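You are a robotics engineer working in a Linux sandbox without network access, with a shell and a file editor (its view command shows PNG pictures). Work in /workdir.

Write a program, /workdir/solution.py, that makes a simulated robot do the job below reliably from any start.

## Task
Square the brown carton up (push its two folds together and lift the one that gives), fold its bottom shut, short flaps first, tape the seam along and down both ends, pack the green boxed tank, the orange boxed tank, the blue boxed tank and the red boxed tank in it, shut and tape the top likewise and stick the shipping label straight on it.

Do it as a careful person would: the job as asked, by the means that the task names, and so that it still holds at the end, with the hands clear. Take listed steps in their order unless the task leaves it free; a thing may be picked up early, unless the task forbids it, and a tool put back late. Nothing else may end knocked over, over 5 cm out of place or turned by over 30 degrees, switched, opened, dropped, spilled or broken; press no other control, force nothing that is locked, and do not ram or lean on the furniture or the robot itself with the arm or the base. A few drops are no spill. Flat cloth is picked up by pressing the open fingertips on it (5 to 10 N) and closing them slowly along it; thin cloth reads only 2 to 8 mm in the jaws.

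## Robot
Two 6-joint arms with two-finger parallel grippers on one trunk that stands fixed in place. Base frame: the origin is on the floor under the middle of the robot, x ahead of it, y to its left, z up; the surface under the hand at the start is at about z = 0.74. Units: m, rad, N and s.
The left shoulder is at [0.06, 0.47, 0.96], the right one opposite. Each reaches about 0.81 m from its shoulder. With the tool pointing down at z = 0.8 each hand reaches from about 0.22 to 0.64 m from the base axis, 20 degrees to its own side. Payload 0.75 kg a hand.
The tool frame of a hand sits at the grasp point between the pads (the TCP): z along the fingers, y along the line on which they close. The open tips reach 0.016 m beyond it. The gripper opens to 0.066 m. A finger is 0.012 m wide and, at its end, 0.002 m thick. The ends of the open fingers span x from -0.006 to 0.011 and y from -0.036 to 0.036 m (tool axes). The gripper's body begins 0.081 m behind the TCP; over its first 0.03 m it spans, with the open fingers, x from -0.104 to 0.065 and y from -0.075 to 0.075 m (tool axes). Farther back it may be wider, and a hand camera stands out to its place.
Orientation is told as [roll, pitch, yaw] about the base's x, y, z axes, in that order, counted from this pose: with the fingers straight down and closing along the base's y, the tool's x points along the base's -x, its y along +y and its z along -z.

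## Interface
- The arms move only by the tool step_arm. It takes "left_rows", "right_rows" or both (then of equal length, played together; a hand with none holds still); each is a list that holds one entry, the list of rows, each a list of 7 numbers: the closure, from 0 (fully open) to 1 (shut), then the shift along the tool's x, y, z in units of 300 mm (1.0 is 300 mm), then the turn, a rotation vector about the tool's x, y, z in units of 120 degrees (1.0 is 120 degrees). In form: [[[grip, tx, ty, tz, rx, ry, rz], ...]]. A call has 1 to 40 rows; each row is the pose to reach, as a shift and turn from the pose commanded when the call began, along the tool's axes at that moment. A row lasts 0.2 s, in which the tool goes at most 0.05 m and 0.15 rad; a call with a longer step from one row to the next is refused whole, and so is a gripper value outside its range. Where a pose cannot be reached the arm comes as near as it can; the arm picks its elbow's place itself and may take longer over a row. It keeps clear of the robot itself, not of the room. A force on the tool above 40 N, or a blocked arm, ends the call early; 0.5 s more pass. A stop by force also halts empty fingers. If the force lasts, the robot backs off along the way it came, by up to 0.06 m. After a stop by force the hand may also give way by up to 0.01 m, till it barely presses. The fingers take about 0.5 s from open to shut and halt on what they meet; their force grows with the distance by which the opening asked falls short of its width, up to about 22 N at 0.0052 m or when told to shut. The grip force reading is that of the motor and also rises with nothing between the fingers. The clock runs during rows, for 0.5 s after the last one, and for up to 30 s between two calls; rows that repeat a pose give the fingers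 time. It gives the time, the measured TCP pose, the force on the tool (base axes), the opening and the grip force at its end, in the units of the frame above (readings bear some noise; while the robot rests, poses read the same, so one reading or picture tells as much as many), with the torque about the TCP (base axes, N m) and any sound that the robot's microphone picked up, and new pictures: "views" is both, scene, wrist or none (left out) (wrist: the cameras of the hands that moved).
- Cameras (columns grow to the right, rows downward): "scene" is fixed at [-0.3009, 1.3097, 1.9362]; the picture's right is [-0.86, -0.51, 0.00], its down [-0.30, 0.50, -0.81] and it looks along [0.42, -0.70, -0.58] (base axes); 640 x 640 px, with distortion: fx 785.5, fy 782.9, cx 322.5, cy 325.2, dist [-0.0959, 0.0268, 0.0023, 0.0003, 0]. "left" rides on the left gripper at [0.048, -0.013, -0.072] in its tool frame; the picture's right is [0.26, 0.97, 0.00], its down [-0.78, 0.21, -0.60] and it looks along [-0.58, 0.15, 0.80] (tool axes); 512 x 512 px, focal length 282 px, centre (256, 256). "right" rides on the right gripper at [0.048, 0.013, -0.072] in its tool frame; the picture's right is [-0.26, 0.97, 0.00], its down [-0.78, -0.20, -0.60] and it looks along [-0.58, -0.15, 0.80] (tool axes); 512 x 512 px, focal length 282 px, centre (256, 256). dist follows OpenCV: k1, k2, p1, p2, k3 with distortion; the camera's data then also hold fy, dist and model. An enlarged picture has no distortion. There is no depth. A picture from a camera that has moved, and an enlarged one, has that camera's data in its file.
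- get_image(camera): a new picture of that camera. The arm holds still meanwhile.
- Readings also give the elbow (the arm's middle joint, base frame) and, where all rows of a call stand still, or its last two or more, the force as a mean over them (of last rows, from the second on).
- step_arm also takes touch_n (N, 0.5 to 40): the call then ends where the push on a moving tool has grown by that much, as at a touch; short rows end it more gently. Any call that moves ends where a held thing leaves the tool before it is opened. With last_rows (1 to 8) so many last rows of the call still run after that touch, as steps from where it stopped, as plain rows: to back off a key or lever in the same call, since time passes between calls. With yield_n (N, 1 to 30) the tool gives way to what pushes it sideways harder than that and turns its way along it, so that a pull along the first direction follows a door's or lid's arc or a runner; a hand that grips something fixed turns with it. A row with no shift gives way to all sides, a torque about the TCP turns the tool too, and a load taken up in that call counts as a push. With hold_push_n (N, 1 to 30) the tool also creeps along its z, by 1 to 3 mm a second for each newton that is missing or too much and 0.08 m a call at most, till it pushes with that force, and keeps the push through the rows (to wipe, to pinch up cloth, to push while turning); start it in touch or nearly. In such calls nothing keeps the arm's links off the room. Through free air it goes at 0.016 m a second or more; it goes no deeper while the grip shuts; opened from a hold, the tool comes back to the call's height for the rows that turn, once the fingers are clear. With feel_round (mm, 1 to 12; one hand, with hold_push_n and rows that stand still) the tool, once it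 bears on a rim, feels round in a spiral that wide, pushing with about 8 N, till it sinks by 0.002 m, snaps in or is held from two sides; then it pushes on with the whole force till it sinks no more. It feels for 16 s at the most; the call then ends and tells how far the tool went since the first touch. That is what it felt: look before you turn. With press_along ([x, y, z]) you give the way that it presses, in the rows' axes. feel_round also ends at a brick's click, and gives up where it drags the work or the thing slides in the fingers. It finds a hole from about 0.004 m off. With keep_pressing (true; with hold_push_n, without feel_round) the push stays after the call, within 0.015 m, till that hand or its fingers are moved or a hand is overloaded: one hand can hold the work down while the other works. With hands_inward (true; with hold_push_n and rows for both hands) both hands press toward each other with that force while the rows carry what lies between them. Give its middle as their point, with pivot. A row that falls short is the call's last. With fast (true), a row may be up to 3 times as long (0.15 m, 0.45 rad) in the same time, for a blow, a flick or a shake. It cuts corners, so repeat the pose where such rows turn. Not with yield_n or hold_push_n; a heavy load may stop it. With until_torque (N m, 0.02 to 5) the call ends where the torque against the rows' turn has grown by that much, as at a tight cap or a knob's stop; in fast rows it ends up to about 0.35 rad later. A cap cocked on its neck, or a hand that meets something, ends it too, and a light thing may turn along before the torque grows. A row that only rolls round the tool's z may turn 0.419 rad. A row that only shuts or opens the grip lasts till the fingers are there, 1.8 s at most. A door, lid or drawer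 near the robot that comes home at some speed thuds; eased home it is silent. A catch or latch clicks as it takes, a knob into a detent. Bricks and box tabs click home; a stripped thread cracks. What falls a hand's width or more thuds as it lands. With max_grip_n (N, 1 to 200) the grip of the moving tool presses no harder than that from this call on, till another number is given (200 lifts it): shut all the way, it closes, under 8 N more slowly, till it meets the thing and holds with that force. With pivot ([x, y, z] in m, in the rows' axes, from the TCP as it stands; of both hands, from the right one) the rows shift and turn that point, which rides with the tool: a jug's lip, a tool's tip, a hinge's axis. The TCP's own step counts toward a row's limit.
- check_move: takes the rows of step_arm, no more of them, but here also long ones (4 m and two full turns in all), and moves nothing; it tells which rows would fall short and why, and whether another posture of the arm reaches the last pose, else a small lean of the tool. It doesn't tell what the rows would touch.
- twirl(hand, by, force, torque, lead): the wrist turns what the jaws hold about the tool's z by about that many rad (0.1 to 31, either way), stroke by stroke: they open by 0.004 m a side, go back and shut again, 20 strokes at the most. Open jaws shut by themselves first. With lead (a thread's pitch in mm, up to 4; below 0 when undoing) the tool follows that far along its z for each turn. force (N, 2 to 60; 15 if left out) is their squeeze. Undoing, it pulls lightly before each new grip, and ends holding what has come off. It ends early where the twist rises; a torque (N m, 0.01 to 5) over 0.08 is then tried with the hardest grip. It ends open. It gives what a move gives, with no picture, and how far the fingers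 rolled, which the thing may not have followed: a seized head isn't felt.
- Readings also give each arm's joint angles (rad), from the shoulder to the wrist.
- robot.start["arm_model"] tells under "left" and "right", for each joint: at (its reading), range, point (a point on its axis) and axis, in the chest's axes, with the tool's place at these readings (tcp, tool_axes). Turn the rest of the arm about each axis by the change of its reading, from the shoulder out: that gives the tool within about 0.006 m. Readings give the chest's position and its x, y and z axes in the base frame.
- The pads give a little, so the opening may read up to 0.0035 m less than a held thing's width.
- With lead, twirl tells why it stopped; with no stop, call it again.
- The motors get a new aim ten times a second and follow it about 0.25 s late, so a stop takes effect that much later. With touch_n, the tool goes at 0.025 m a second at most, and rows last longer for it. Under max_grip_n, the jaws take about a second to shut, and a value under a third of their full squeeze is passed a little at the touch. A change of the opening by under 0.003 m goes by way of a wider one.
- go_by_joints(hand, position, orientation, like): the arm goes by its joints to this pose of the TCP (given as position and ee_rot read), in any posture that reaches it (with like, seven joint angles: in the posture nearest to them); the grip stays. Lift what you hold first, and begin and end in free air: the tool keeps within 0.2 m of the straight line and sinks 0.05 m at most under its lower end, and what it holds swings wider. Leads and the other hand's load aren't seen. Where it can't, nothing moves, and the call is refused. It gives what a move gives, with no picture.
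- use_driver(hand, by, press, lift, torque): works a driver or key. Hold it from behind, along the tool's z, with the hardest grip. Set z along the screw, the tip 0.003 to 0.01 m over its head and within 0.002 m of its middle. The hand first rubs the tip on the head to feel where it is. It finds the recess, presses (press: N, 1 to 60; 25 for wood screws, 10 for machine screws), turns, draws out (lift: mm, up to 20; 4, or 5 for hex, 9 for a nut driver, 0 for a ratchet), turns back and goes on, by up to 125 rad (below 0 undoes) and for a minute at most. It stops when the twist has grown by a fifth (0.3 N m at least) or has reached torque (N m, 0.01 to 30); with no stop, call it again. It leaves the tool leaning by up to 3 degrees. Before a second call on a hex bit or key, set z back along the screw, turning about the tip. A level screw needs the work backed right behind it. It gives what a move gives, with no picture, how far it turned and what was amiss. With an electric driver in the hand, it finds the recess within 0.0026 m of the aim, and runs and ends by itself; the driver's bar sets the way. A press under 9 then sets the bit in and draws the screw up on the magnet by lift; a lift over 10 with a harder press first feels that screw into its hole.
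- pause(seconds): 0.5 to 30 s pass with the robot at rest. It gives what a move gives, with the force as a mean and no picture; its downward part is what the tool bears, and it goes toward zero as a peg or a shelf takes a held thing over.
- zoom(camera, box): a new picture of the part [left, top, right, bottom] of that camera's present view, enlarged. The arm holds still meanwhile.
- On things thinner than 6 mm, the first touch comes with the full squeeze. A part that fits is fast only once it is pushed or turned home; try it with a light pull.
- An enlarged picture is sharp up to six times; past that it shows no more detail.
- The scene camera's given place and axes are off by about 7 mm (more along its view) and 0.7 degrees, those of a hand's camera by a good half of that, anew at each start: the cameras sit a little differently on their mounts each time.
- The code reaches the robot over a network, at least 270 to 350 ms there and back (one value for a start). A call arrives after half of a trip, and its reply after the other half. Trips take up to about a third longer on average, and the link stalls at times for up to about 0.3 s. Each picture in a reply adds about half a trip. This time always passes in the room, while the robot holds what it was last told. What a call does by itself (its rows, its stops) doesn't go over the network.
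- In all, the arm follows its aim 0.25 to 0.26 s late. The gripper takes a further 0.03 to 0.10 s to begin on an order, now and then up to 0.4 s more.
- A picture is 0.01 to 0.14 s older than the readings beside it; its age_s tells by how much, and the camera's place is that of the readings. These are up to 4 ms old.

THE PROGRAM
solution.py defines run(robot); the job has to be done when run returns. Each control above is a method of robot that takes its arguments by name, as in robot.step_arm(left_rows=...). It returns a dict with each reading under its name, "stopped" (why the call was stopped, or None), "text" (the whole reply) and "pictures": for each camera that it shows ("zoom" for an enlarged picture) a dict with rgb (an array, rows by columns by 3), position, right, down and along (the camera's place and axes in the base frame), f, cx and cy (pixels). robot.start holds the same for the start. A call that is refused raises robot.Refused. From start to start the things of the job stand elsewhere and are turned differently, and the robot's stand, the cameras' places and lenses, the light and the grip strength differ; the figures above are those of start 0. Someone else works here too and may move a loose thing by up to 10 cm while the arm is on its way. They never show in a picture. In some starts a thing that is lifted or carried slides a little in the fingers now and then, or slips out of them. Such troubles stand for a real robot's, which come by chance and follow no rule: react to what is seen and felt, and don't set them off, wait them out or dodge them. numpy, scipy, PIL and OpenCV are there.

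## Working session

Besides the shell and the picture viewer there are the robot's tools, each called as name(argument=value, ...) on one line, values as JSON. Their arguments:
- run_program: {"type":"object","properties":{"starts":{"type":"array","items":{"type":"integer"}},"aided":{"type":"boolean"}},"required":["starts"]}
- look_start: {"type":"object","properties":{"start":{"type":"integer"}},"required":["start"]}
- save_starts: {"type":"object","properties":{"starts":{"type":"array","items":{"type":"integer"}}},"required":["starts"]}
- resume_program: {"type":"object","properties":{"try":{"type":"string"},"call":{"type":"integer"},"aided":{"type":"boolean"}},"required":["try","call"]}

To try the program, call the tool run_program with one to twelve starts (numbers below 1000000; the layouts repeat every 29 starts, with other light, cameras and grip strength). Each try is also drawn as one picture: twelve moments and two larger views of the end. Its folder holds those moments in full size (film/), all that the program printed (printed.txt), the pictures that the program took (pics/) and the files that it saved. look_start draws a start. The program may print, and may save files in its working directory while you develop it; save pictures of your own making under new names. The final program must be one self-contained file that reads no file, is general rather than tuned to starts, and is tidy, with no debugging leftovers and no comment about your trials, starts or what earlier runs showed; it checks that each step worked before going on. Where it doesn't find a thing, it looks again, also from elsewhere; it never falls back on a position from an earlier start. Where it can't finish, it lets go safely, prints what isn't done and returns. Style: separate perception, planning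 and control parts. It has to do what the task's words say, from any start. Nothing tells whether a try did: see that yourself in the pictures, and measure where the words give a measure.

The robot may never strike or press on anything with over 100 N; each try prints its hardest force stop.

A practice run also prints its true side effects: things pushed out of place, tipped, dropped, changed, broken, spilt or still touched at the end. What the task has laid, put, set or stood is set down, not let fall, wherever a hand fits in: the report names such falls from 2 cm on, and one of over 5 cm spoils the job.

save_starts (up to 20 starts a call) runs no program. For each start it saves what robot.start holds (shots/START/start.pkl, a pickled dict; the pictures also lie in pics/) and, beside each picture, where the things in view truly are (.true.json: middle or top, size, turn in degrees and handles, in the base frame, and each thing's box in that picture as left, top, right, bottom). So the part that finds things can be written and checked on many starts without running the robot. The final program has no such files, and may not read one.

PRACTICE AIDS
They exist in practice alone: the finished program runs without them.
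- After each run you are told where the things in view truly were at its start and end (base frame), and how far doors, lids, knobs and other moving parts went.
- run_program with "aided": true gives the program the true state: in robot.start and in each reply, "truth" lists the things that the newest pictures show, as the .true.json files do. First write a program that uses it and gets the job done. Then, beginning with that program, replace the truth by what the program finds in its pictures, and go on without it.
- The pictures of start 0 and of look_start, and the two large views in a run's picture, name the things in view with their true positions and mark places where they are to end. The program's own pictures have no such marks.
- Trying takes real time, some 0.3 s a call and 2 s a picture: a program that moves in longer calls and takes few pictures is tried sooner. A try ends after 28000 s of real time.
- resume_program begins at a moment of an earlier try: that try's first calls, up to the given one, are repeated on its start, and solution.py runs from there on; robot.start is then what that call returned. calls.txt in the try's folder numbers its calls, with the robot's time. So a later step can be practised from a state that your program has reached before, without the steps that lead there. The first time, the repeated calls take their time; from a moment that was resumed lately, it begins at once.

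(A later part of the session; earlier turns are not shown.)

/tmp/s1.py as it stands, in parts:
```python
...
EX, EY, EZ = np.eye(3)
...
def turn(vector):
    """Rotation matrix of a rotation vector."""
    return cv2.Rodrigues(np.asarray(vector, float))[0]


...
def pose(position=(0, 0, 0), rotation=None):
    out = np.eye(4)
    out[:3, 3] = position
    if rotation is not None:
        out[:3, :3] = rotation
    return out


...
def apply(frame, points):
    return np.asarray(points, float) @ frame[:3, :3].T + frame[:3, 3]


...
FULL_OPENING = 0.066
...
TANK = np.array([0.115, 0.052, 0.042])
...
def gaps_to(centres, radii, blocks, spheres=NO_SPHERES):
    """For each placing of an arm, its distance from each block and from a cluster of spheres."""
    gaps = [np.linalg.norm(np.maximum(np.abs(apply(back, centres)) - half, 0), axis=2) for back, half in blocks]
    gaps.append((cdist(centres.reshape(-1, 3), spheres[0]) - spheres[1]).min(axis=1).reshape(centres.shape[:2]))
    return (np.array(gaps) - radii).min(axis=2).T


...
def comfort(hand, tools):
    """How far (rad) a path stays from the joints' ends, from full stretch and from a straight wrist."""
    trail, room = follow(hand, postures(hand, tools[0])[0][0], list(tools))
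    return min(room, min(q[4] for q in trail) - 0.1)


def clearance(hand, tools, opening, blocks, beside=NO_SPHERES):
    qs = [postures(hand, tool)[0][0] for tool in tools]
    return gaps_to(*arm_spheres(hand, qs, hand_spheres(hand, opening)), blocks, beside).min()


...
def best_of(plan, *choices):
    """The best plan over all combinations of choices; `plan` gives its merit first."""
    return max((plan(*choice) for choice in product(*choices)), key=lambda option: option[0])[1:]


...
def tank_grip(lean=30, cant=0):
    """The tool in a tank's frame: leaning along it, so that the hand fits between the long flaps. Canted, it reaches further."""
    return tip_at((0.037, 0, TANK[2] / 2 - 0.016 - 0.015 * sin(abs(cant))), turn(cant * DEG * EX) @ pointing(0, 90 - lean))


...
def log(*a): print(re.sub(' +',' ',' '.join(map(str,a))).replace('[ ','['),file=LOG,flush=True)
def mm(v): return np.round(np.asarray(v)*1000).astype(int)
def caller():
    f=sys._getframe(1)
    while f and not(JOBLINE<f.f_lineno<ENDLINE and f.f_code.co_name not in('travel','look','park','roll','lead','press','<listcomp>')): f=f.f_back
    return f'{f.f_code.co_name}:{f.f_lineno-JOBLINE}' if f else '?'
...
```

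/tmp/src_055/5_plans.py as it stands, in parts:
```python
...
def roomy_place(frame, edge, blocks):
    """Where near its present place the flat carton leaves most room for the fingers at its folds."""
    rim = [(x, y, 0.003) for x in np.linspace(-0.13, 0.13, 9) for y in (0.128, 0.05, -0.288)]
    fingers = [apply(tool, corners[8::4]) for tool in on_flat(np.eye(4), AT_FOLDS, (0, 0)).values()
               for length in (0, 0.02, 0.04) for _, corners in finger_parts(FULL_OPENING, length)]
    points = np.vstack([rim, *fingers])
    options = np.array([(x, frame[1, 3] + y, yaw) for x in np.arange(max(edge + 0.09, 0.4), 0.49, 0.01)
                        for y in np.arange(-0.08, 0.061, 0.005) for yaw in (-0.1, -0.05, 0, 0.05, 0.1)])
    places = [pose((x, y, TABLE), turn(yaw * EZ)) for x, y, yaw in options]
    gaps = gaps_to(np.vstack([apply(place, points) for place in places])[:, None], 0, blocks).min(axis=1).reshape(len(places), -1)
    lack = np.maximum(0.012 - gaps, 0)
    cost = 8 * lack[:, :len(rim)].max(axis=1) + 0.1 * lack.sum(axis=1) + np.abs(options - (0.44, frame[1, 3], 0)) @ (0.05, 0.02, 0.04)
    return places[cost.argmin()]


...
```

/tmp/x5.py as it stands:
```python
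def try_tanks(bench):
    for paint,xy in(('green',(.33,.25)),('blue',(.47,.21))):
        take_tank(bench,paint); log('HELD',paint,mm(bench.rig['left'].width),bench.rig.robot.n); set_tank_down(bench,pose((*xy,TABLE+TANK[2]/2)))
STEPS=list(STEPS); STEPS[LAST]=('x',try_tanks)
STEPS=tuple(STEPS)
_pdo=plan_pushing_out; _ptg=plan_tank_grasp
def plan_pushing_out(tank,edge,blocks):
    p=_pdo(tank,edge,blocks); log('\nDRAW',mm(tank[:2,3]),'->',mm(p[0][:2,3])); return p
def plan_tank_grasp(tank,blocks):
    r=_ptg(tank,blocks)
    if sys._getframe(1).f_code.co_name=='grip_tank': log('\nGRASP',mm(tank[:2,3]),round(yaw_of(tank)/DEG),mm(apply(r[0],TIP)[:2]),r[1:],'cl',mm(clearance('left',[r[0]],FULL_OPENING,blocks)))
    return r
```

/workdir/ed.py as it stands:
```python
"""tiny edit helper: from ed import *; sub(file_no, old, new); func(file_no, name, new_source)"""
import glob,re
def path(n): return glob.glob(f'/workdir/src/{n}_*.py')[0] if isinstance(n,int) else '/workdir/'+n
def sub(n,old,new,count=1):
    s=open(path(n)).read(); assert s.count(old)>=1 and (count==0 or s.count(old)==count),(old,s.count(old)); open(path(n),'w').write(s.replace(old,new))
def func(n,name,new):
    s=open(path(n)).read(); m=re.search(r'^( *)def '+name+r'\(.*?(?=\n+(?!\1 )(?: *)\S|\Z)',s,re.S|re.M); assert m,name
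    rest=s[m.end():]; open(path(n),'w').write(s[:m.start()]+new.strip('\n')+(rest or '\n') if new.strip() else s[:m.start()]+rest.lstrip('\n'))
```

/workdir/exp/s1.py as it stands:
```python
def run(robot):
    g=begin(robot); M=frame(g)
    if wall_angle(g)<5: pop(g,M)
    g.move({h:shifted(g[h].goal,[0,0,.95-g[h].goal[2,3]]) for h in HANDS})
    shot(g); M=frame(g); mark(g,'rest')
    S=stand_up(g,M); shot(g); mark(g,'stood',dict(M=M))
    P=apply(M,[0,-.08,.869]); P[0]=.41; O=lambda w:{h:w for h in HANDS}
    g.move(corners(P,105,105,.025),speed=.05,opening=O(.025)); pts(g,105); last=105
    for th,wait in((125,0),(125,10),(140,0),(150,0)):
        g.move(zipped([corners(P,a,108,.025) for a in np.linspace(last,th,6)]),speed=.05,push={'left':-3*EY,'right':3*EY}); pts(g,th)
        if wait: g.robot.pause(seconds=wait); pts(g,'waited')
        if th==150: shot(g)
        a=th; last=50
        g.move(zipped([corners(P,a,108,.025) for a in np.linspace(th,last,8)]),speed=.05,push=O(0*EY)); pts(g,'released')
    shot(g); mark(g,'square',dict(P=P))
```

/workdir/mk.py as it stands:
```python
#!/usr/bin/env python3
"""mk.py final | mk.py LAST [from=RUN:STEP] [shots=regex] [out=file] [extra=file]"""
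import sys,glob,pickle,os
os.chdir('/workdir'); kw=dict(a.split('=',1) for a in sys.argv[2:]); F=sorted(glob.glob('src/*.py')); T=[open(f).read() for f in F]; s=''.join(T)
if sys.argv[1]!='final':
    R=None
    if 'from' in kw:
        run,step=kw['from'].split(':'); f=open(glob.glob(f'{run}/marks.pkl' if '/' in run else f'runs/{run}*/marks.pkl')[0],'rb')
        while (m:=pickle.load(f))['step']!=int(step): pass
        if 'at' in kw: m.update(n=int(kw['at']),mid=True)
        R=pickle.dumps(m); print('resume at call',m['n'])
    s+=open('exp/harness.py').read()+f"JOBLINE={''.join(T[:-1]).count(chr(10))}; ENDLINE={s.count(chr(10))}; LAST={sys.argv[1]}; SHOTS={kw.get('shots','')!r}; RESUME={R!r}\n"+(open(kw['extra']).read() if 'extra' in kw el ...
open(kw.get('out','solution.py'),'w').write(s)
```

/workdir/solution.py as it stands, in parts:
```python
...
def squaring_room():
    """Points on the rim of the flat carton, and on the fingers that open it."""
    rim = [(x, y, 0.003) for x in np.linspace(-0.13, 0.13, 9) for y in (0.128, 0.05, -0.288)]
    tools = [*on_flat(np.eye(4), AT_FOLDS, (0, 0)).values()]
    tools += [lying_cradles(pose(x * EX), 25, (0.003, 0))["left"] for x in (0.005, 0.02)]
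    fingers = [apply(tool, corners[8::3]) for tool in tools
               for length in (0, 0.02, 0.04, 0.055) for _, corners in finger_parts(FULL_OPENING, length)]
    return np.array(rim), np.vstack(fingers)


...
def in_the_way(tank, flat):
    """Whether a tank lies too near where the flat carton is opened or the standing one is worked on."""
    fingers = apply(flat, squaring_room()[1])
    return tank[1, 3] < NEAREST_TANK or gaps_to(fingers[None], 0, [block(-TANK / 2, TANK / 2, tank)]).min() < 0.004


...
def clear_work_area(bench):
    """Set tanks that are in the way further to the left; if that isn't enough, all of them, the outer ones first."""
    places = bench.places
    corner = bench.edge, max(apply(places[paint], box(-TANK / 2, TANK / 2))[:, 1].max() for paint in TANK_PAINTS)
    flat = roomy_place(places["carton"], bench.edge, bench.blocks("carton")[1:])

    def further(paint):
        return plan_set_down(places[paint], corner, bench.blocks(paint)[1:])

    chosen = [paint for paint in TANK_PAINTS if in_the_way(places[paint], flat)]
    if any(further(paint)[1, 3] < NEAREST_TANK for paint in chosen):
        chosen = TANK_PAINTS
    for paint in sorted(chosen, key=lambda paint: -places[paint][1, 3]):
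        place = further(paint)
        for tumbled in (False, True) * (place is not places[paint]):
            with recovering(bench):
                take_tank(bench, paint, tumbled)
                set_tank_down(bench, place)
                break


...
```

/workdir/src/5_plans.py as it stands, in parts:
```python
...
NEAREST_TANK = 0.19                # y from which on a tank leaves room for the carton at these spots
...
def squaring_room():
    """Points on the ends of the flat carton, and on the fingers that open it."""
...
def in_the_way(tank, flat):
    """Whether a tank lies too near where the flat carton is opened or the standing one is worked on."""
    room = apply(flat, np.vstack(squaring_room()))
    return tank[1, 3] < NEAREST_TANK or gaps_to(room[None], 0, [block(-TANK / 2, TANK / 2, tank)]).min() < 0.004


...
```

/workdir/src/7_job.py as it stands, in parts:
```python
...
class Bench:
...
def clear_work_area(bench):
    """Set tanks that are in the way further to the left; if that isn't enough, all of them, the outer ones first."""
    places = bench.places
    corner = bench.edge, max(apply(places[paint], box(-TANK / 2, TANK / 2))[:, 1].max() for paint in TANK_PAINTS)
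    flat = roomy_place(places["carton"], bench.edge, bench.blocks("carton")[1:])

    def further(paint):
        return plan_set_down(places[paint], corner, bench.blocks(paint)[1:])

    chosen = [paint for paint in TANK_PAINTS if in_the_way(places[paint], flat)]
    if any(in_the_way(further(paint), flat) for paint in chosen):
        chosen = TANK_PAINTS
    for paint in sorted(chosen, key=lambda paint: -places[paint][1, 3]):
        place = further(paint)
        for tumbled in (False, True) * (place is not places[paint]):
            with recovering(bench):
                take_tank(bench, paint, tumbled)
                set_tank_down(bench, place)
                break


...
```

```bash
cd /workdir && sed -n 112,180p src/5_plans.py; sed -n 255,330p src/5_plans.py; cat src/4_travel.py | head -90
```

```text
    dips = 15 * cos(roll) + np.array([-0.6, 1]) * (angle / 2 - diagonal(angle)[1]) * sin(roll)
    tools = cradles(middle @ about(0 * EZ, roll * DEG * EY), 0 * EZ, angle, 0, dips, (FULL_OPENING,) * 2, (back, back))
    return {hand: tool @ about(TIP, -EY * 20 * DEG * sin(roll)) for hand, tool in tools.items()}


def squaring_room():
    """Points on the ends of the flat carton, and on the fingers that open it."""
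    rim = [(x, y, 0.003) for x in np.linspace(-0.13, 0.13, 9) for y in (0.128, 0.085, 0.045, -0.288)]
    tools = [*on_flat(np.eye(4), AT_FOLDS, (0, 0)).values()]
    tools += [lying_cradles(pose(x * EX), 25, (0.003, 0))["left"] for x in (0.005, 0.02)]
    fingers = [apply(tool, corners[8::3]) for tool in tools
               for length in (0, 0.02, 0.04, 0.055) for _, corners in finger_parts(FULL_OPENING, length)]
    return np.array(rim), np.vstack(fingers)


def roomy_place(frame, edge, blocks):
    """Where the flat carton leaves room for the fingers at its folds, near enough for the arms to push hard."""
    options = np.array([(x, frame[1, 3] + y, yaw) for x in np.arange(max(edge + 0.07, 0.39), 0.47, 0.01)
                        for y in np.arange(-0.08, 0.141, 0.005) for yaw in (-0.1, -0.05, 0, 0.05, 0.1)])
    places = [pose((x, y, TABLE), turn(yaw * EZ)) for x, y, yaw in options]

    def lack(points):
        gaps = gaps_to(np.vstack([apply(place, points) for place in places])[:, None], 0, blocks).min(axis=1)
        return np.maximum(0.012 - gaps, 0).reshape(len(places), -1)

    rim, fingers = map(lack, squaring_room())
    off_middle = np.abs(options - (0.405, np.clip(frame[1, 3], 0.02, 0.08), 0))
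    return places[np.argmin(8 * rim.max(axis=1) + 0.1 * (rim.sum(axis=1) + fingers.sum(axis=1)) + off_middle @ (0.12, 0.03, 0.04))]


def in_the_way(tank, flat):
    """Whether a tank lies too near where the flat carton is opened or the standing one is worked on."""
    room = apply(flat, np.vstack(squaring_room()))
    return tank[1, 3] < NEAREST_TANK or gaps_to(room[None], 0, [block(-TANK / 2, TANK / 2, tank)]).min() < 0.004


def on_wall(frame, hold, out=0.0, rise=0.0):
    """Both fingertips on a wall of the standing carton; hold: the wall's azimuth, the hand's dip and its lean to the side."""
    azimuth, dip, lean = hold
    normal = heading(azimuth * DEG)
    rotation = turn(normal * lean * DEG) @ pointing(azimuth + 180, dip)
    return frame @ tip_at(normal * (OUTSIDE + out) + (0.008 + rise) * EZ, rotation, -1)


def plan_shift(start, end, blocks, flaps):
    """The two hands' holds on opposite walls with which the carton is best slid between two places."""
    def one(hand, *hold):
        tools = [on_wall(blend(start, end, share), hold, out) for share, out in ((0, 0.02), (0, 0), (0.5, 0), (1, 0), (1, 0.02))]
        return (min(comfort(hand, tools), 10 * clearance(hand, tools, FULL_OPENING, blocks), 0.15)
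                - 0.001 * (abs(hold[2]) + abs(hold[1] - 44))
                + 3 * min(clearance(hand, tools[:2], FULL_OPENING, flaps), 0.004)), hold

    def both(azimuth):
        merits, holds = zip(*(max(one(hand, azimuth + 90 - 90 * side, dip, lean)
                                  for dip in range(20, 69, 12) for lean in range(-60, 61, 20)) for hand, side in SIDE.items()))
        return min(merits), *holds
    return dict(zip(HANDS, best_of(both, (0, 90))))


def on_short_flaps(rim, angle, lift=0.0):
    """The fingertips on the two short flaps, bent so far. The right hand comes from the side where its flap faces away."""
    tools = {}
    for hand, side in SIDE.items():
        radius, rotation, off = np.interp(angle, (45, 126), (0.055, 0.046)), pointing(-90 * side, 48), 0.0055 + lift
        if faces_away(rim) and side < 0:
            radius, rotation = 0.056, pointing(0, np.interp(angle, (0, 85), (62, 78)))
        place = (0.002, side * (LONG / 2 - radius * sin(angle) + off * cos(angle)), radius * cos(angle) + off * sin(angle))
        tools[hand] = rim @ tip_at(place, rotation)
    return {**tools, "left": within_reach("left", tools["left"])}
    """The grip's dip and the hand's way down to the handle and up with the gun, such that the wrist can follow."""
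    def plan(dip, cant, skew, swivel, aside):
        grip, guns, hand = gun_grip(dip), gun_raising(lying, skew + swivel, aside), hand_spheres("right", 0.022)
        tool = lying @ about(GUN_NECK * (1, 1, 0), np.array([cant, 0, skew]) * DEG) @ grip
        way = [shifted(tool, 0.055 * EZ), tool] + [gun @ grip for gun in guns]
        spheres = np.vstack([GUN_SPHERES, np.c_[apply(grip, hand[:, :3]), hand[:, 3]]])
        gaps = gaps_to(np.array([apply(gun, spheres[:, :3]) for gun in guns]), spheres[:, 3], blocks).min(axis=0)
        return (min(comfort("right", way), 0.1) - 4 * np.maximum(0.012 - gaps, 0).sum()
                - np.abs([dip - 59, cant, skew, swivel, aside - 0.012]) @ (0.008, 0.004, 0.003, 0.0005, 0.3)), dip, way
    return best_of(plan, dips, (0, -4, 4), (0, -6, -12, -18), (0, -12), (0.012, 0, -0.012, -0.024))


def tank_grip(lean=30, cant=0):
    """The tool in a tank's frame: leaning along it, so that the hand fits between the long flaps. Canted, it reaches further."""
    return tip_at((0.037, 0, TANK[2] / 2 - 0.016 - 0.015 * sin(abs(cant))), turn(cant * DEG * EX) @ pointing(0, 90 - lean))


def plan_tank_grasp(tank, blocks):
    """The pose in which the left hand takes a tank best, from either end, with its lean and cant."""
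    def plan(half, lean, cant):
        tool = tank @ pose(rotation=turn(half * np.pi * EZ)) @ tank_grip(lean, cant)
        way = [shifted(tool, 0.07 * EZ), tool]
        return (min(comfort("left", way), 0.13) + 10 * min(clearance("left", way, FULL_OPENING, blocks), 0.005)
                - 0.005 * abs(lean - 30) - 0.1 * bool(cant) - 0.001 * abs(cant)), tool, lean, cant
    return best_of(plan, (0, 1), (30, 24, 36, 18, 12), (0, -12, 12, -24, 24))


def plan_pushing_out(tank, edge, blocks):
    """The place along its own length at which the fingers find room beside a tank, and their way as they push it there."""
    def plan(half, length):
        start = tank @ pose(rotation=turn(half * np.pi * EZ))
        place = start @ pose(-length * EX)
        grasp = plan_tank_grasp(place, blocks)[0]
        ways = [[start @ pose(x * EX) @ tank_grip(lean) for x in (0.052, 0.04 - length)] for lean in (18, 6, 30, 42)]
        way = max(ways, key=lambda way: min(comfort("left", way), 0.1))
        front = apply(start, np.array([(-TANK[0] / 2 - x, y, 0) for x in (length / 2, length) for y in (-0.02, 0.02)]))
        hindered = (gaps_to(front[None], 0.001, blocks).min() < 0 or place[0, 3] < edge + 0.06
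                    or min(comfort("left", way), comfort("left", [grasp])) < 0.04 or clearance("left", way[:1], 0.025, blocks) < -0.004)
        return min(clearance("left", [grasp], FULL_OPENING, blocks), 0) - length * (0.05 + hindered), place, way
    return best_of(plan, (0, 1), np.arange(6) * 0.02)


def plan_set_down(start, corner, blocks):
    """A free place for a tank, as far left as the table's near left corner allows."""
    places = np.array([pose((x, y, start[2, 3]), rotation) for rotation in (turn(yaw * DEG * EZ) for yaw in range(-120, 60, 15))
                       for x in corner[0] + np.arange(0.04, 0.32, 0.01) for y in np.arange(start[1, 3], corner[1], 0.01)])
    footprint = np.array([(x, y, 0, 1) for x in np.linspace(-0.075, 0.075, 9) for y in np.linspace(-0.046, 0.046, 5)])
    points = (places @ footprint.T).transpose(0, 2, 1)[..., :3]
    low, high = points.min(axis=1), points.max(axis=1)
    free = (gaps_to(points, 0.004, blocks).min(axis=1) > 0) & (low[:, 0] > corner[0]) & (high[:, 1] < corner[1] + 0.025)
    free &= low[:, 1] > (footprint @ start.T)[:, 1].min() + 0.008
    cost = 0.1 * np.linalg.norm(places[:, :3, 3] - start[:3, 3], axis=1) - low[:, 1]
    for place in places[free][np.argsort(cost[free])[:200]]:
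        tools = [shifted(place @ tank_grip(), z * EZ) for z in (0.07, 0)]
        if comfort("left", tools) > 0.2 and clearance("left", tools, FULL_OPENING, blocks) > 0:
            return place
    return start


def inside_long_flaps(carton, xs, z):
    """The shut fingers of both hands behind their long flaps, so far from the seam and so high over the hinges."""
    return {hand: carton @ tip_at((side * x, 0, LONG_HINGE + z), pointing(90 + 90 * side, 70, 180))
            for (hand, side), x in zip(SIDE.items(), xs)}


def in_carton(carton, grip, y, height):
    """The left hand holding a tank across the carton, so high over its floor. Above the flaps it spares its reach."""
    x, dip = (np.interp(height, (0.11, 0.205), values) for values in ((-0.007, 0.022), (60, 52)))
    tool = pose(rotation=pointing(180, dip))
    corners = apply(tool @ inverse(grip), box(-TANK / 2, TANK / 2))
    return carton @ shifted(tool, (x - corners[:, 0].mean(), y, height - SHORT_HINGE - corners[:, 2].min()))


def pinch(label, x, z, pitch, swing):
    """The right jaws at the free end of a label, one over the other."""
    return label @ pose((x, 0, z), turn(EY * pitch * DEG)) @ tip_at(np.zeros(3), pointing(swing, 0, -90))


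# ======================================================================
# Planning: free travel
# ======================================================================

TRAVEL_MARGIN = 0.025
NO_SPHERES = np.full((1, 3), 9.0), 0
TRAVEL_WEIGHT = np.array([0.5, 0.5, 0.4, 0.15, 0.2, 0.1])   # m that the hand's parts go for each rad


def block(low, high, frame=np.eye(4)):
    """An obstacle: the box between two corners given in a frame."""
    return inverse(frame @ pose(np.add(low, high) / 2)), np.abs(np.subtract(high, low)) / 2


def block_of(corners):
    """The obstacle that a placed box is."""
    sides = corners[[4, 2, 1]] - corners[0]
    lengths = np.linalg.norm(sides, axis=1)
    return inverse(pose(corners.mean(axis=0), sides.T / lengths)), lengths / 2


def hand_spheres(hand, opening):
    """Spheres (x, y, z, radius in the tool frame) that cover a hand."""
    fingers = [(0.002, side * (opening / 2 + out), z, radius) for side in (-1, 1)
               for out, z, radius in ((0.002, 0.008, 0.01), (0.007, -0.015, 0.016), (0.012, -0.048, 0.028))]
    rail = [(0, y, -0.084, 0.026) for y in (-0.055, -0.02, 0.02, 0.055)]
    camera = (0.053, 0.015 if hand == "right" else -0.015, -0.08, 0.02)
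    return np.array(fingers + rail + [camera, (0, 0, -0.135, 0.044), (-0.08, 0, -0.115, 0.038), (0, 0, -0.195, 0.046)])


def arm_spheres(hand, qs, on_tool):
    """Centres of the spheres that cover an arm, for each row of joint angles, and their radii."""
    position, rotation, joints = np.tile(SHOULDER[hand], (len(qs), 1)), np.eye(3), []
    for angles, axis, link in zip(np.transpose(qs), JOINT_AXIS, LINK):
        rotation = rotation @ Rotation.from_rotvec(np.outer(angles, axis)).as_matrix()
        position = position + rotation @ link
        joints.append(position)
    forearm = np.linspace(joints[1], joints[2], 6, endpoint=False, axis=1)
    tool = position[:, None] + on_tool[:, :3] @ rotation.transpose(0, 2, 1)
    return np.concatenate([forearm, tool], axis=1), np.r_[np.full(6, 0.04), on_tool[:, 3]]


def gaps_to(centres, radii, blocks, spheres=NO_SPHERES):
    """For each placing of an arm, its distance from each block and from a cluster of spheres."""
    gaps = [np.linalg.norm(np.maximum(np.abs(apply(back, centres)) - half, 0), axis=2) for back, half in blocks]
    gaps.append((cdist(centres.reshape(-1, 3), spheres[0]) - spheres[1]).min(axis=1).reshape(centres.shape[:2]))
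    return (np.array(gaps) - radii).min(axis=2).T


def joint_line(a, b, step):
    return np.linspace(a, b, int(np.linalg.norm((b - a) * TRAVEL_WEIGHT) / step) + 2)


def joint_path(hand, corners):
    return [forward(hand, q) for a, b in zip(corners, corners[1:]) for q in joint_line(a, b, 0.015)[1:]]


def backed_off(hand, q, distance):
    """The joint angles with the hand drawn back and up."""
    tool = forward(hand, q)
    return nearest_posture(hand, shifted(tool, distance * unit(EZ - tool[:3, 2])), q)[0]


def plan_travel(start, end, gaps):
    """Corners of a short path in joint space along which `gaps` stay wide, or None."""
    ends = np.array([start, end])
    at_ends = gaps(ends)

    def free(qs):
        away = cdist(qs * TRAVEL_WEIGHT, ends * TRAVEL_WEIGHT)
        needed = np.minimum((at_ends - 0.004 + 0.15 * away[:, :, None]).min(axis=1), TRAVEL_MARGIN)
        return (gaps(qs) >= needed).all(axis=1)

    def joined(a, b):
        return free(joint_line(a, b, 0.015)).all()

    if joined(start, end):
        return ends
    random = np.random.default_rng(0)
    for spread in (0.1, 0.15, 0.25):
        nodes = start + random.choice([0, 0.25, 0.5, 0.75, 1], (250, 1)) * (end - start)
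        nodes += random.normal(size=nodes.shape) * random.uniform(0, spread, (250, 1)) / np.maximum(TRAVEL_WEIGHT, 0.25)
        nodes = np.clip(nodes, JOINT_LOW + 0.1, JOINT_HIGH - 0.1)
        nodes = nodes[free(nodes) & (nodes[:, 4] >= min(0.3, *ends[:, 4]))]
        firsts = np.array([start] + [node for node in nodes if joined(start, node)])
        seconds = np.array([end] + [node for node in nodes if joined(node, end)])
        a, b = firsts * TRAVEL_WEIGHT, seconds * TRAVEL_WEIGHT
        lengths = cdist(a, a[:1]) + cdist(a, b) + cdist(b[:1], b)
```

```bash
cd /workdir && cat > /tmp/x6.py <<'E'
def plan_pushing_out(tank, edge, blocks):
    def plan(half, length):
        start = tank @ pose(rotation=turn(half * np.pi * EZ))
        place = start @ pose(-length * EX)
        grasp = _ptg(place, blocks)[0]
        ways = [[start @ pose(x * EX) @ tank_grip(lean) for x in (0.052, 0.04 - length)] for lean in (18, 6, 30, 42)]
        way = max(ways, key=lambda way: min(comfort("left", way), 0.1))
        front = apply(start, np.array([(-TANK[0] / 2 - x, y, 0) for x in (length / 2, length) for y in (-0.02, 0.02)]))
        log('\nOPT',half,length,mm(place[:2,3]),'front',mm(gaps_to(front[None], 0.001, blocks).min()),'edge',mm(place[0, 3] - edge - 0.06),'comf',round(comfort("left", way),2),round(comfort("left", [grasp]),2),'cl',mm(clearance("left", way[:1], 0.025, blocks)),'gcl',mm(clearance("left", [grasp], FULL_OPENING, blocks)))
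        hindered = (gaps_to(front[None], 0.001, blocks).min() < 0 or place[0, 3] < edge + 0.06
                    or min(comfort("left", way), comfort("left", [grasp])) < 0.04 or clearance("left", way[:1], 0.025, blocks) < -0.004)
        return min(clearance("left", [grasp], FULL_OPENING, blocks), 0) - length * (0.05 + hindered), place, way
    return best_of(plan, (0, 1), np.arange(6) * 0.02)
E
cat /tmp/x6.py /tmp/x5.py > /tmp/x7.py; ./mk.py 1 out=/tmp/s1.py extra=/tmp/x7.py; ./loc.py 103 src=/tmp/s1.py; grep -v '^$' /tmp/L103/log.txt | cut -c1-200 | head -50; grep -n "^TANK" src/2_things.py
```

```text
STEP 0 call 0 0s | seen 9s [441 55] 7 [2] | STEP 1 call 4 edge 245 9s |  | GRASP [487 398] -10 [524 392] (24, 0) cl -10 |  | GRASP [489 398] -10 [525 392] (24, 0) cl -10 |  | OPT 0 0.0 [488 399] front 6 edge 183 comf 0.43 0.17 cl -18 gcl -10 |  | OPT 0 0.02 [468 403] front 6 edge 163 comf 0.39 0.13 cl -18 gcl -10 |  | OPT 0 0.04 [449 406] front 6 edge 144 comf 0.34 0.26 cl -18 gcl -10 |  | OPT 0 0.06 [429 410] front 6 edge 124 comf 0.3 0.22 cl -18 gcl -10 |  | OPT 0 0.08 [409 413] front 11 edge 104 comf 0.26 0.18 cl -18 gcl -10 |  | OPT 0 0.1 [390 417] front 15 edge 85 comf 0.22 0.16 cl -18 gcl -3 |  | OPT 1 0.0 [488 399] front 6 edge 183 comf -0.07 0.17 cl 1 gcl -10 |  | OPT 1 0.02 [508 396] front 6 edge 203 comf -0.07 0.22 cl 1 gcl -10 |  | OPT 1 0.04 [527 392] front 1 edge 222 comf -0.07 0.26 cl 1 gcl -10 |  | OPT 1 0.06 [547 388] front -1 edge 242 comf -0.07 0.13 cl 1 gcl -7 |  | OPT 1 0.08 [567 385] front -1 edge 262 comf -0.07 0.18 cl 1 gcl -16 |  | OPT 1 0.1 [586 381] front -1 edge 281 comf -0.07 0.23 cl 1 gcl -17 |  | DRAW [488 399] -> [488 399] |  | GRASP [488 399] -10 [524 393] (24, 0) cl -10 |  | GRASP [486 399] -10 [523 393] (24, 0) cl -10 |  | OPT 0 0.0 [489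 397] front 10 edge 184 comf 0.44 0.17 cl -19 gcl -10 |  | OPT 0 0.02 [469 401] front 10 edge 164 comf 0.39 0.13 cl -19 gcl -10 |  | OPT 0 0.04 [449 404] front 10 edge 144 comf 0.34 0.26 cl -19 gcl -10 |  | OPT 0 0.06 [430 407] front 10 edge 125 comf 0.3 0.22 cl -19 gcl -10 |  | OPT 0 0.08 [410 411] front 10 edge 105 comf 0.26 0.18 cl -19 gcl -10 |  | OPT 0 0.1 [390 414] front 11 edge 85 comf 0.22 0.14 cl -19 gcl -10 |  | OPT 1 0.0 [489 397] front 3 edge 184 comf -0.09 0.17 cl 3 gcl -10 |  | OPT 1 0.02 [509 394] front 3 edge 204 comf -0.09 0.22 cl 3 gcl -10 |  | OPT 1 0.04 [528 391] front 1 edge 223 comf -0.09 0.26 cl 3 gcl -10 |  | OPT 1 0.06 [548 388] front -1 edge 243 comf -0.09 0.13 cl 3 gcl -7 |  | OPT 1 0.08 [568 384] front -1 edge 263 comf -0.09 0.18 cl 3 gcl -16 |  | OPT 1 0.1 [587 381] front -1 edge 282 comf -0.09 0.24 cl 3 gcl -17 |  | DRAW [489 397] -> [489 397] |  | GRASP [489 397] -9 [525 391] (24, 0) cl -10 |  | GRASP [486 399] -10 [522 393] (24, 0) cl -10 |  | OPT 0 0.0 [485 399] front 7 edge 180 comf 0.43 0.17 cl -17 gcl -10 |  | OPT 0 0.02 [466 403] front 7 edge 161 comf 0.38 0.12 cl -17 gcl -10 |  | OPT 0 0.04 [446 406] front 7 edge 141 comf 0.34 0.25 cl -17 gcl -10 |  | OPT 0 0.06 [426 410] front 7 edge 121 comf 0.29 0.21 cl -17 gcl -10 |  | OPT 0 0.08 [407 413] front 13 edge 102 comf 0.25 0.17 cl -17 gcl -10 |  | OPT 0 0.1 [387 417] front 16 edge 82 comf 0.21 0.15 cl -17 gcl -3 |  | OPT 1 0.0 [485 399] front 8 edge 180 comf -0.08 0.17 cl 1 gcl -10 |  | OPT 1 0.02 [505 396] front 8 edge 200 comf -0.08 0.21 cl 1 gcl -10 |  | OPT 1 0.04 [525 393] front 4 edge 220 comf -0.08 0.25 cl 1 gcl -10 |  | OPT 1 0.06 [545 389] front -1 edge 240 comf -0.08 0.13 cl 1 gcl -10 |  | OPT 1 0.08 [564 386] front -1 edge 259 comf -0.08 0.17 cl 1 gcl -16 |  | OPT 1 0.1 [584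 382] front -1 edge 279 comf -0.08 0.23 cl 1 gcl -17 |  | DRAW [485 399] -> [485 399] |  | GRASP [485 399] -10 [522 393] (24, 0) cl -10 |  | GRASP [489 401] -10 [525 394] (24, 0) cl -10 |  | OPT 0 0.0 [484 399] front 10 edge 179 comf 0.43 0.16 cl -16 gcl -10 |  | OPT 0 0.02 [465 402] front 10 edge 160 comf 0.38 0.12 cl -16 gcl -10 |  | OPT 0 0.04 [445 406] front 10 edge 140 comf 0.33 0.25 cl -16 gcl -10 |  | OPT 0 0.06 [425 409] front 10 edge 120 comf 0.29 0.21 cl -16 gcl -10 |  | OPT 0 0.08 [406 413] front 13 edge 101 comf 0.25 0.17 cl -16 gcl -10 |  | OPT 0 0.1 [386 416] front 14 edge 81 comf 0.21 0.13 cl -16 gcl -10 |  | OPT 1 0.0 [484 399] front 7 edge 179 comf -0.08 0.16 cl 3 gcl -10 |  | OPT 1 0.02 [504 396] front 7 edge 199 comf -0.08 0.21 cl 3 gcl -10 |  | OPT 1 0.04 [524 392] front 5 edge 219 comf -0.08 0.25 cl 3 gcl -10 |  | OPT 1 0.06 [543 389] front -1 edge 238 comf -0.08 0.12 cl 3 gcl -10 |  | OPT 1 0.08 [563 385] front -1 edge 258 comf -0.08 0.17 cl 3 gcl -16 |  | OPT 1 0.1 [583 382] front -1 edge 278 comf -0.08 0.22 cl 3 gcl -17 |  | DRAW [484 399] -> [484 399] | FAIL 34 Trouble("the jaws don't get round the green tank") try_tanks:842 take_tank:566 grip_tank:559 61s
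TIGHT
CONTACTS left.finger1~tank.blue@15.7-54.2 leaflet~tank.blue@52.9-54.2
MOVED blue 27
sim 61s wall 7s
STEP 0 call 0 0s
seen 9s [441 55] 7 [2]
STEP 1 call 4 edge 245 9s
GRASP [487 398] -10 [524 392] (24, 0) cl -10
GRASP [489 398] -10 [525 392] (24, 0) cl -10
OPT 0 0.0 [488 399] front 6 edge 183 comf 0.43 0.17 cl -18 gcl -10
OPT 0 0.02 [468 403] front 6 edge 163 comf 0.39 0.13 cl -18 gcl -10
OPT 0 0.04 [449 406] front 6 edge 144 comf 0.34 0.26 cl -18 gcl -10
OPT 0 0.06 [429 410] front 6 edge 124 comf 0.3 0.22 cl -18 gcl -10
OPT 0 0.08 [409 413] front 11 edge 104 comf 0.26 0.18 cl -18 gcl -10
OPT 0 0.1 [390 417] front 15 edge 85 comf 0.22 0.16 cl -18 gcl -3
OPT 1 0.0 [488 399] front 6 edge 183 comf -0.07 0.17 cl 1 gcl -10
OPT 1 0.02 [508 396] front 6 edge 203 comf -0.07 0.22 cl 1 gcl -10
OPT 1 0.04 [527 392] front 1 edge 222 comf -0.07 0.26 cl 1 gcl -10
OPT 1 0.06 [547 388] front -1 edge 242 comf -0.07 0.13 cl 1 gcl -7
OPT 1 0.08 [567 385] front -1 edge 262 comf -0.07 0.18 cl 1 gcl -16
OPT 1 0.1 [586 381] front -1 edge 281 comf -0.07 0.23 cl 1 gcl -17
DRAW [488 399] -> [488 399]
GRASP [488 399] -10 [524 393] (24, 0) cl -10
GRASP [486 399] -10 [523 393] (24, 0) cl -10
OPT 0 0.0 [489 397] front 10 edge 184 comf 0.44 0.17 cl -19 gcl -10
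OPT 0 0.02 [469 401] front 10 edge 164 comf 0.39 0.13 cl -19 gcl -10
OPT 0 0.04 [449 404] front 10 edge 144 comf 0.34 0.26 cl -19 gcl -10
OPT 0 0.06 [430 407] front 10 edge 125 comf 0.3 0.22 cl -19 gcl -10
OPT 0 0.08 [410 411] front 10 edge 105 comf 0.26 0.18 cl -19 gcl -10
OPT 0 0.1 [390 414] front 11 edge 85 comf 0.22 0.14 cl -19 gcl -10
OPT 1 0.0 [489 397] front 3 edge 184 comf -0.09 0.17 cl 3 gcl -10
OPT 1 0.02 [509 394] front 3 edge 204 comf -0.09 0.22 cl 3 gcl -10
OPT 1 0.04 [528 391] front 1 edge 223 comf -0.09 0.26 cl 3 gcl -10
OPT 1 0.06 [548 388] front -1 edge 243 comf -0.09 0.13 cl 3 gcl -7
OPT 1 0.08 [568 384] front -1 edge 263 comf -0.09 0.18 cl 3 gcl -16
OPT 1 0.1 [587 381] front -1 edge 282 comf -0.09 0.24 cl 3 gcl -17
DRAW [489 397] -> [489 397]
GRASP [489 397] -9 [525 391] (24, 0) cl -10
GRASP [486 399] -10 [522 393] (24, 0) cl -10
OPT 0 0.0 [485 399] front 7 edge 180 comf 0.43 0.17 cl -17 gcl -10
OPT 0 0.02 [466 403] front 7 edge 161 comf 0.38 0.12 cl -17 gcl -10
OPT 0 0.04 [446 406] front 7 edge 141 comf 0.34 0.25 cl -17 gcl -10
OPT 0 0.06 [426 410] front 7 edge 121 comf 0.29 0.21 cl -17 gcl -10
OPT 0 0.08 [407 413] front 13 edge 102 comf 0.25 0.17 cl -17 gcl -10
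OPT 0 0.1 [387 417] front 16 edge 82 comf 0.21 0.15 cl -17 gcl -3
OPT 1 0.0 [485 399] front 8 edge 180 comf -0.08 0.17 cl 1 gcl -10
OPT 1 0.02 [505 396] front 8 edge 200 comf -0.08 0.21 cl 1 gcl -10
OPT 1 0.04 [525 393] front 4 edge 220 comf -0.08 0.25 cl 1 gcl -10
OPT 1 0.06 [545 389] front -1 edge 240 comf -0.08 0.13 cl 1 gcl -10
OPT 1 0.08 [564 386] front -1 edge 259 comf -0.08 0.17 cl 1 gcl -16
OPT 1 0.1 [584 382] front -1 edge 279 comf -0.08 0.23 cl 1 gcl -17
DRAW [485 399] -> [485 399]
GRASP [485 399] -10 [522 393] (24, 0) cl -10
GRASP [489 401] -10 [525 394] (24, 0) cl -10
11:TANK = np.array([0.115, 0.052, 0.042])
12:TANK_PAINTS = ("green", "orange", "blue", "red")
23:TANK_SPHERES = np.array([[x, 0, 0, 0.037] for x in (-0.038, 0, 0.038)])
```

View /workdir/runs/074_start19/film.png

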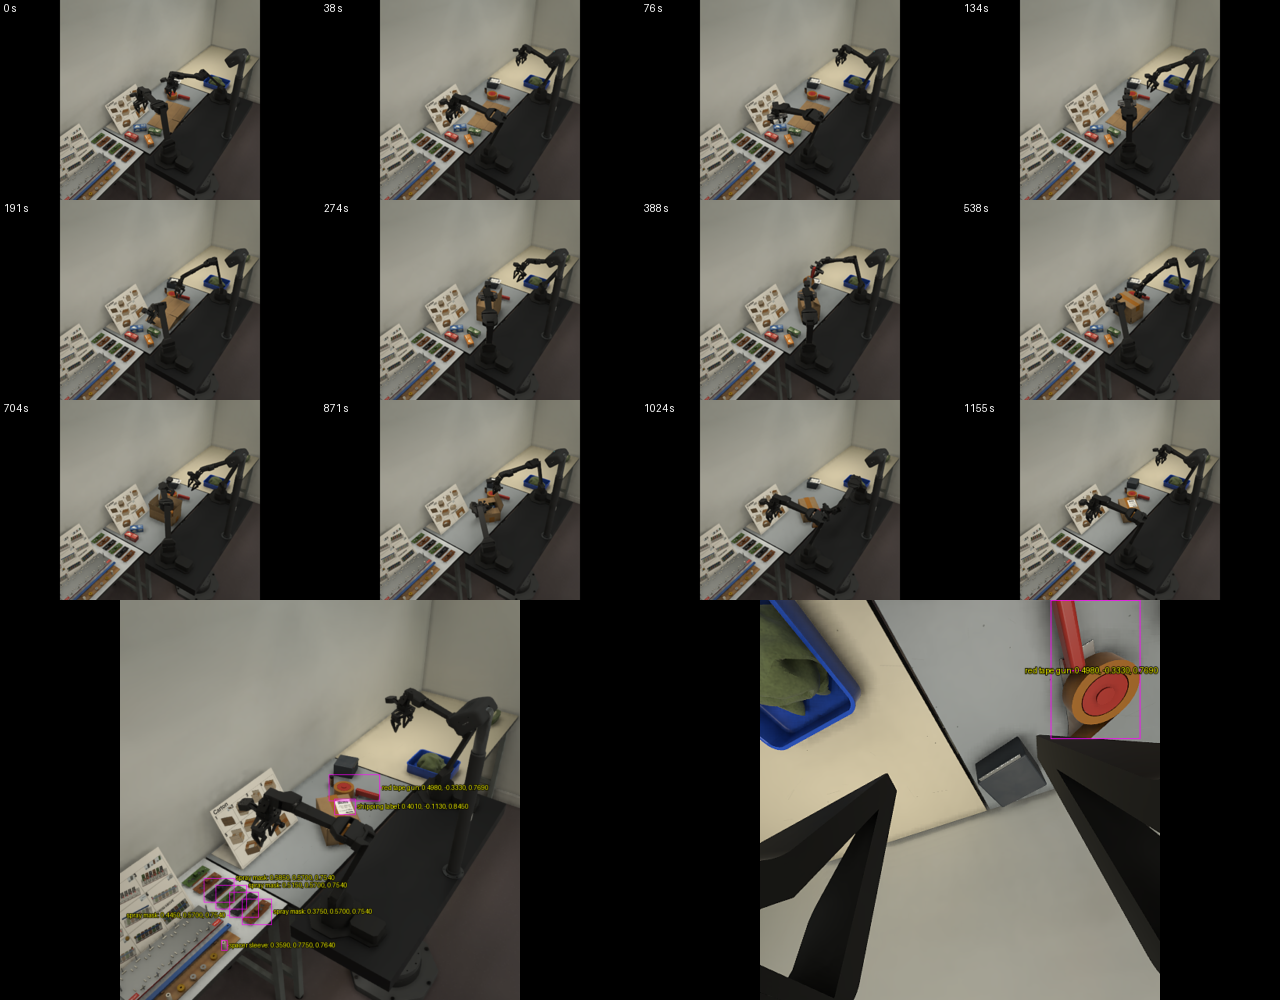

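```bash
cd /workdir && PYTHONPATH=. python3 - <<'E'
from ed import *
func(5,'plan_pushing_out','''def plan_pushing_out(tank, edge, blocks):
    """The place along its own length at which the fingers find room beside a tank, and their way as they push it there."""
    def plan(half, length, lean):
        start = tank @ pose(rotation=turn(half * np.pi * EZ))
        place = start @ pose(-length * EX)
        way = [start @ pose(x * EX) @ tank_grip(lean) for x in (0.052, 0.04 - length)]
        grasps = [place @ pose(rotation=turn(end * np.pi * EZ)) @ tank_grip(24) for end in (0, 1)]
        room = max(min(clearance("left", [grasp], FULL_OPENING, blocks), comfort("left", [grasp]) - 0.04, 0) for grasp in grasps)
        front = apply(start, np.array([(-TANK[0] / 2 - x, y, 0) for x in (length / 2, length) for y in (-0.02, 0.02)]))
        hindered = (gaps_to(front[None], 0.001, blocks).min() < 0 or place[0, 3] < edge + 0.06
                    or comfort("left", way) < 0.04 or clearance("left", way[:1], 0.025, blocks) < -0.004)
        return room - length * (0.05 + hindered), place, way
    return best_of(plan, (0, 1), np.arange(7) * 0.02, (18, 30, 42))
''')
E
./mk.py 1 out=/tmp/s1.py extra=/tmp/x5.py; ./loc.py 103 src=/tmp/s1.py | tail -4; grep -v '^$' /tmp/L103/log.txt | cut -c1-200 | head -50
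```

```text
TIGHT
CONTACTS left.finger1~tank.blue@15.7-54.2 leaflet~tank.blue@52.9-54.2
MOVED blue 27
sim 61s wall 5s
STEP 0 call 0 0s
seen 9s [441 55] 7 [2]
STEP 1 call 4 edge 245 9s
GRASP [487 398] -10 [524 392] (24, 0) cl -10
GRASP [489 398] -10 [525 392] (24, 0) cl -10
DRAW [488 399] -> [488 399]
GRASP [488 399] -10 [524 393] (24, 0) cl -10
GRASP [486 399] -10 [523 393] (24, 0) cl -10
DRAW [489 397] -> [489 397]
GRASP [489 397] -9 [525 391] (24, 0) cl -10
GRASP [486 399] -10 [522 393] (24, 0) cl -10
DRAW [485 399] -> [485 399]
GRASP [485 399] -10 [522 393] (24, 0) cl -10
GRASP [489 401] -10 [525 394] (24, 0) cl -10
DRAW [484 399] -> [484 399]
FAIL 34 Trouble("the jaws don't get round the green tank") try_tanks:829 take_tank:566 grip_tank:559 61s
```

```bash
cd /workdir && cp -r src old/src_076_pushing && cp old/src_074/7_job.py src/7_job.py && cp old/src_074/5_plans.py src/5_plans.py && PYTHONPATH=. python3 - <<'E'
from ed import *
sub(5,'"""Points on the rim of the flat carton, and on the fingers that open it."""','"""Points on the ends of the flat carton, and on the fingers that open it."""')
sub(5,'for y in (0.128, 0.05, -0.288)]','for y in (0.128, 0.085, 0.045, -0.288)]')
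sub(5,'''    fingers = apply(flat, squaring_room()[1])
    return tank[1, 3] < NEAREST_TANK or gaps_to(fingers[None], 0,''','''    room = apply(flat, np.vstack(squaring_room()))
    return tank[1, 3] < NEAREST_TANK or gaps_to(room[None], 0,''')
sub(7,'if any(further(paint)[1, 3] < NEAREST_TANK for paint in chosen):','if any(in_the_way(further(paint), flat) for paint in chosen):')
E
diff -r src old/src_074; ./lint.py; ./mk.py final; wc -l solution.py; ls runs/074_start19/pics | tail -30; ls runs/074_start19/film; cat runs/074_start19/printed.txt
```

```text
diff -r src/5_plans.py old/src_074/5_plans.py
118,119c118,119
<     """Points on the ends of the flat carton, and on the fingers that open it."""
<     rim = [(x, y, 0.003) for x in np.linspace(-0.13, 0.13, 9) for y in (0.128, 0.085, 0.045, -0.288)]
---
>     """Points on the rim of the flat carton, and on the fingers that open it."""
>     rim = [(x, y, 0.003) for x in np.linspace(-0.13, 0.13, 9) for y in (0.128, 0.05, -0.288)]
144,145c144,145
<     room = apply(flat, np.vstack(squaring_room()))
<     return tank[1, 3] < NEAREST_TANK or gaps_to(room[None], 0, [block(-TANK / 2, TANK / 2, tank)]).min() < 0.004
---
>     fingers = apply(flat, squaring_room()[1])
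>     return tank[1, 3] < NEAREST_TANK or gaps_to(fingers[None], 0, [block(-TANK / 2, TANK / 2, tank)]).min() < 0.004
diff -r src/7_job.py old/src_074/7_job.py
577c577
<     if any(in_the_way(further(paint), flat) for paint in chosen):
---
>     if any(further(paint)[1, 3] < NEAREST_TANK for paint in chosen):
unused: set()
search unused {'merit'}
2183 lines; longest 139 ; over 140: 0
2183 solution.py
471_right.json
471_right.png
479_left.json
479_left.png
482_left.json
482_left.png
526_left.json
526_left.png
528_right.json
528_right.png
531_left.json
531_left.png
532_right.json
532_right.png
534_right.json
534_right.png
539_right.json
539_right.png
547_left.json
547_left.png
552_left.json
552_left.png
578_left.json
578_left.png
579_right.json
579_right.png
582_left.json
582_left.png
583_right.json
583_right.png
00_0s.png
01_38s.png
02_76s.png
03_134s.png
04_191s.png
05_274s.png
06_388s.png
07_538s.png
08_704s.png
09_871s.png
10_1024s.png
11_1155s.png
The carton is packed, taped and labelled.
```

```bash
cd /workdir && grep -n "^def \|^class \|^    def " src/7_job.py | tr '\n' ';' | cut -c1-5000; echo; awk '/^def tape_seam/,/^def turn_over/' src/7_job.py | head -90; awk '/^def stick_label/,0' src/7_job.py
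```

```text
13:class Bench:;16:    def __init__(self, robot):;25:    def work_spot(self):;28:    def note(self, name, frame, extents=None):;32:    def note_carton(self, frame, parts):;36:    def note_standing_carton(self, frame, form=None):;42:    def blocks(self, *without):;45:    def travel(self, tools, **options):;49:    def park(self, *hands):;52:    def look(self, hands, target, dip, distance, aside=0, azimuth=None, spin=0):;64:    def find(self, name, model, hands, dip, distance, middle=np.zeros(3), **options):;77:    def find_lying_carton(self, angle):;82:    def find_carton(self, hands=HANDS):;88:    def check_carton(self, hand="left"):;95:    def seam_is_taped(self):;102:    def survey(self):;135:def let_go(bench):;156:def recovering(bench):;165:def slide_flat_carton(bench, angle, end):;177:def bring_flat_carton(bench, angle):;189:def folds_held(rig, frame):;194:def push_folds(bench, frame, force):;212:def lift_fold(bench, frame, force):;228:def check_hold(rig, to_left):;235:def stand_up(bench, frame, angle):;264:def shift_carton(bench, seen, place):;271:    def go(share, push, speed=0.08, **where):;287:def bring_carton(bench, place):;297:def square_up(bench):;314:def crease_short_flaps(bench):;327:def fold_long_flaps(bench):;361:def take_gun(bench):;387:def put_gun_back(bench):;400:def seen_grip(bench, top, grip):;413:def run_tape(bench, carton):;420:    def tools(steps):;424:    def beside(y, z):       # as nearly level as the table allows, which levers least on the jaws;427:    def lead(*steps):;430:    def roll(way, force, steps, run_out=()):;455:def tape_seam(bench):;468:def shut_flaps(bench):;475:def turn_over(bench):;480:    def holds(frame, rise, tilt, roll=0, out=0.0):;501:def flare_long_flaps(bench, seen):;515:def grip_tank(bench, paint, tumbled):;539:def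 take_tank(bench, paint, tumbled=False):;556:def set_tank_down(bench, place):;567:def clear_work_area(bench):;573:    def further(paint):;588:def shove_aside(bench, start, end):;598:def stow_tank(bench, berth):;602:    def at(y, height):;605:    def sinks(y, height):;630:def pack_tank(bench, paint, berth):;644:def pack(bench):;652:def shut_top(bench):;657:def take_label(bench, place):;678:def aim_label(bench, top, swing):;692:def lay_label(bench, top, aim, swing):;698:    def over(y, z):;714:def stick_label(bench):;732:def run(robot):;

def tape_seam(bench):
    """Tape the upper seam, and once more if the tape shows a gap."""
    for _ in range(4):
        bring_carton(bench, bench.work_spot)
        with recovering(bench):
            take_gun(bench)
            run_tape(bench, bench.check_carton())
            put_gun_back(bench)
            if bench.seam_is_taped():
                return
    raise Trouble("the tape doesn't cover the seam")


def shut_flaps(bench):
    crease_short_flaps(bench)
    with recovering(bench):
        return fold_long_flaps(bench)
    return fold_long_flaps(bench)


def turn_over(bench):
def stick_label(bench):
    for _ in range(3):
        top = top_of(bring_carton(bench, bench.work_spot).frame)
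        with recovering(bench):
            swing = take_label(bench, label_place(top))
            top = top_of(bench.check_carton())
            lay_label(bench, top, aim_label(bench, top, swing), swing)
            break
    place = bench.places["label"] = label_place(top_of(bench.find_carton().frame))
    if not is_near(bench.find("label", label_parts, HANDS, 60, 0.3).frame, place, 0.04, 10):
        raise Trouble("the label isn't straight on the carton")


STEPS = (("finding the things", Bench.survey), ("squaring the carton up", square_up), ("folding the bottom shut", shut_flaps),
         ("taping the bottom", tape_seam), ("turning the carton over", turn_over), ("packing the tanks", pack),
         ("folding the top shut", shut_top), ("taping the top", tape_seam), ("sticking the label on", stick_label))


def run(robot):
    bench = Bench(robot)
    for done, (_, step) in enumerate(STEPS):
        try:
            step(bench)
        except (Trouble, robot.Refused) as trouble:
            print(f"Stopped: {trouble}. Not done: {', '.join(name for name, _ in STEPS[done:])}.")
            with suppress(Trouble, robot.Refused):
                let_go(bench)
            break
    else:
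        print("The carton is packed, taped and labelled.")
    with suppress(Trouble, robot.Refused):
        bench.park(*HANDS)
```

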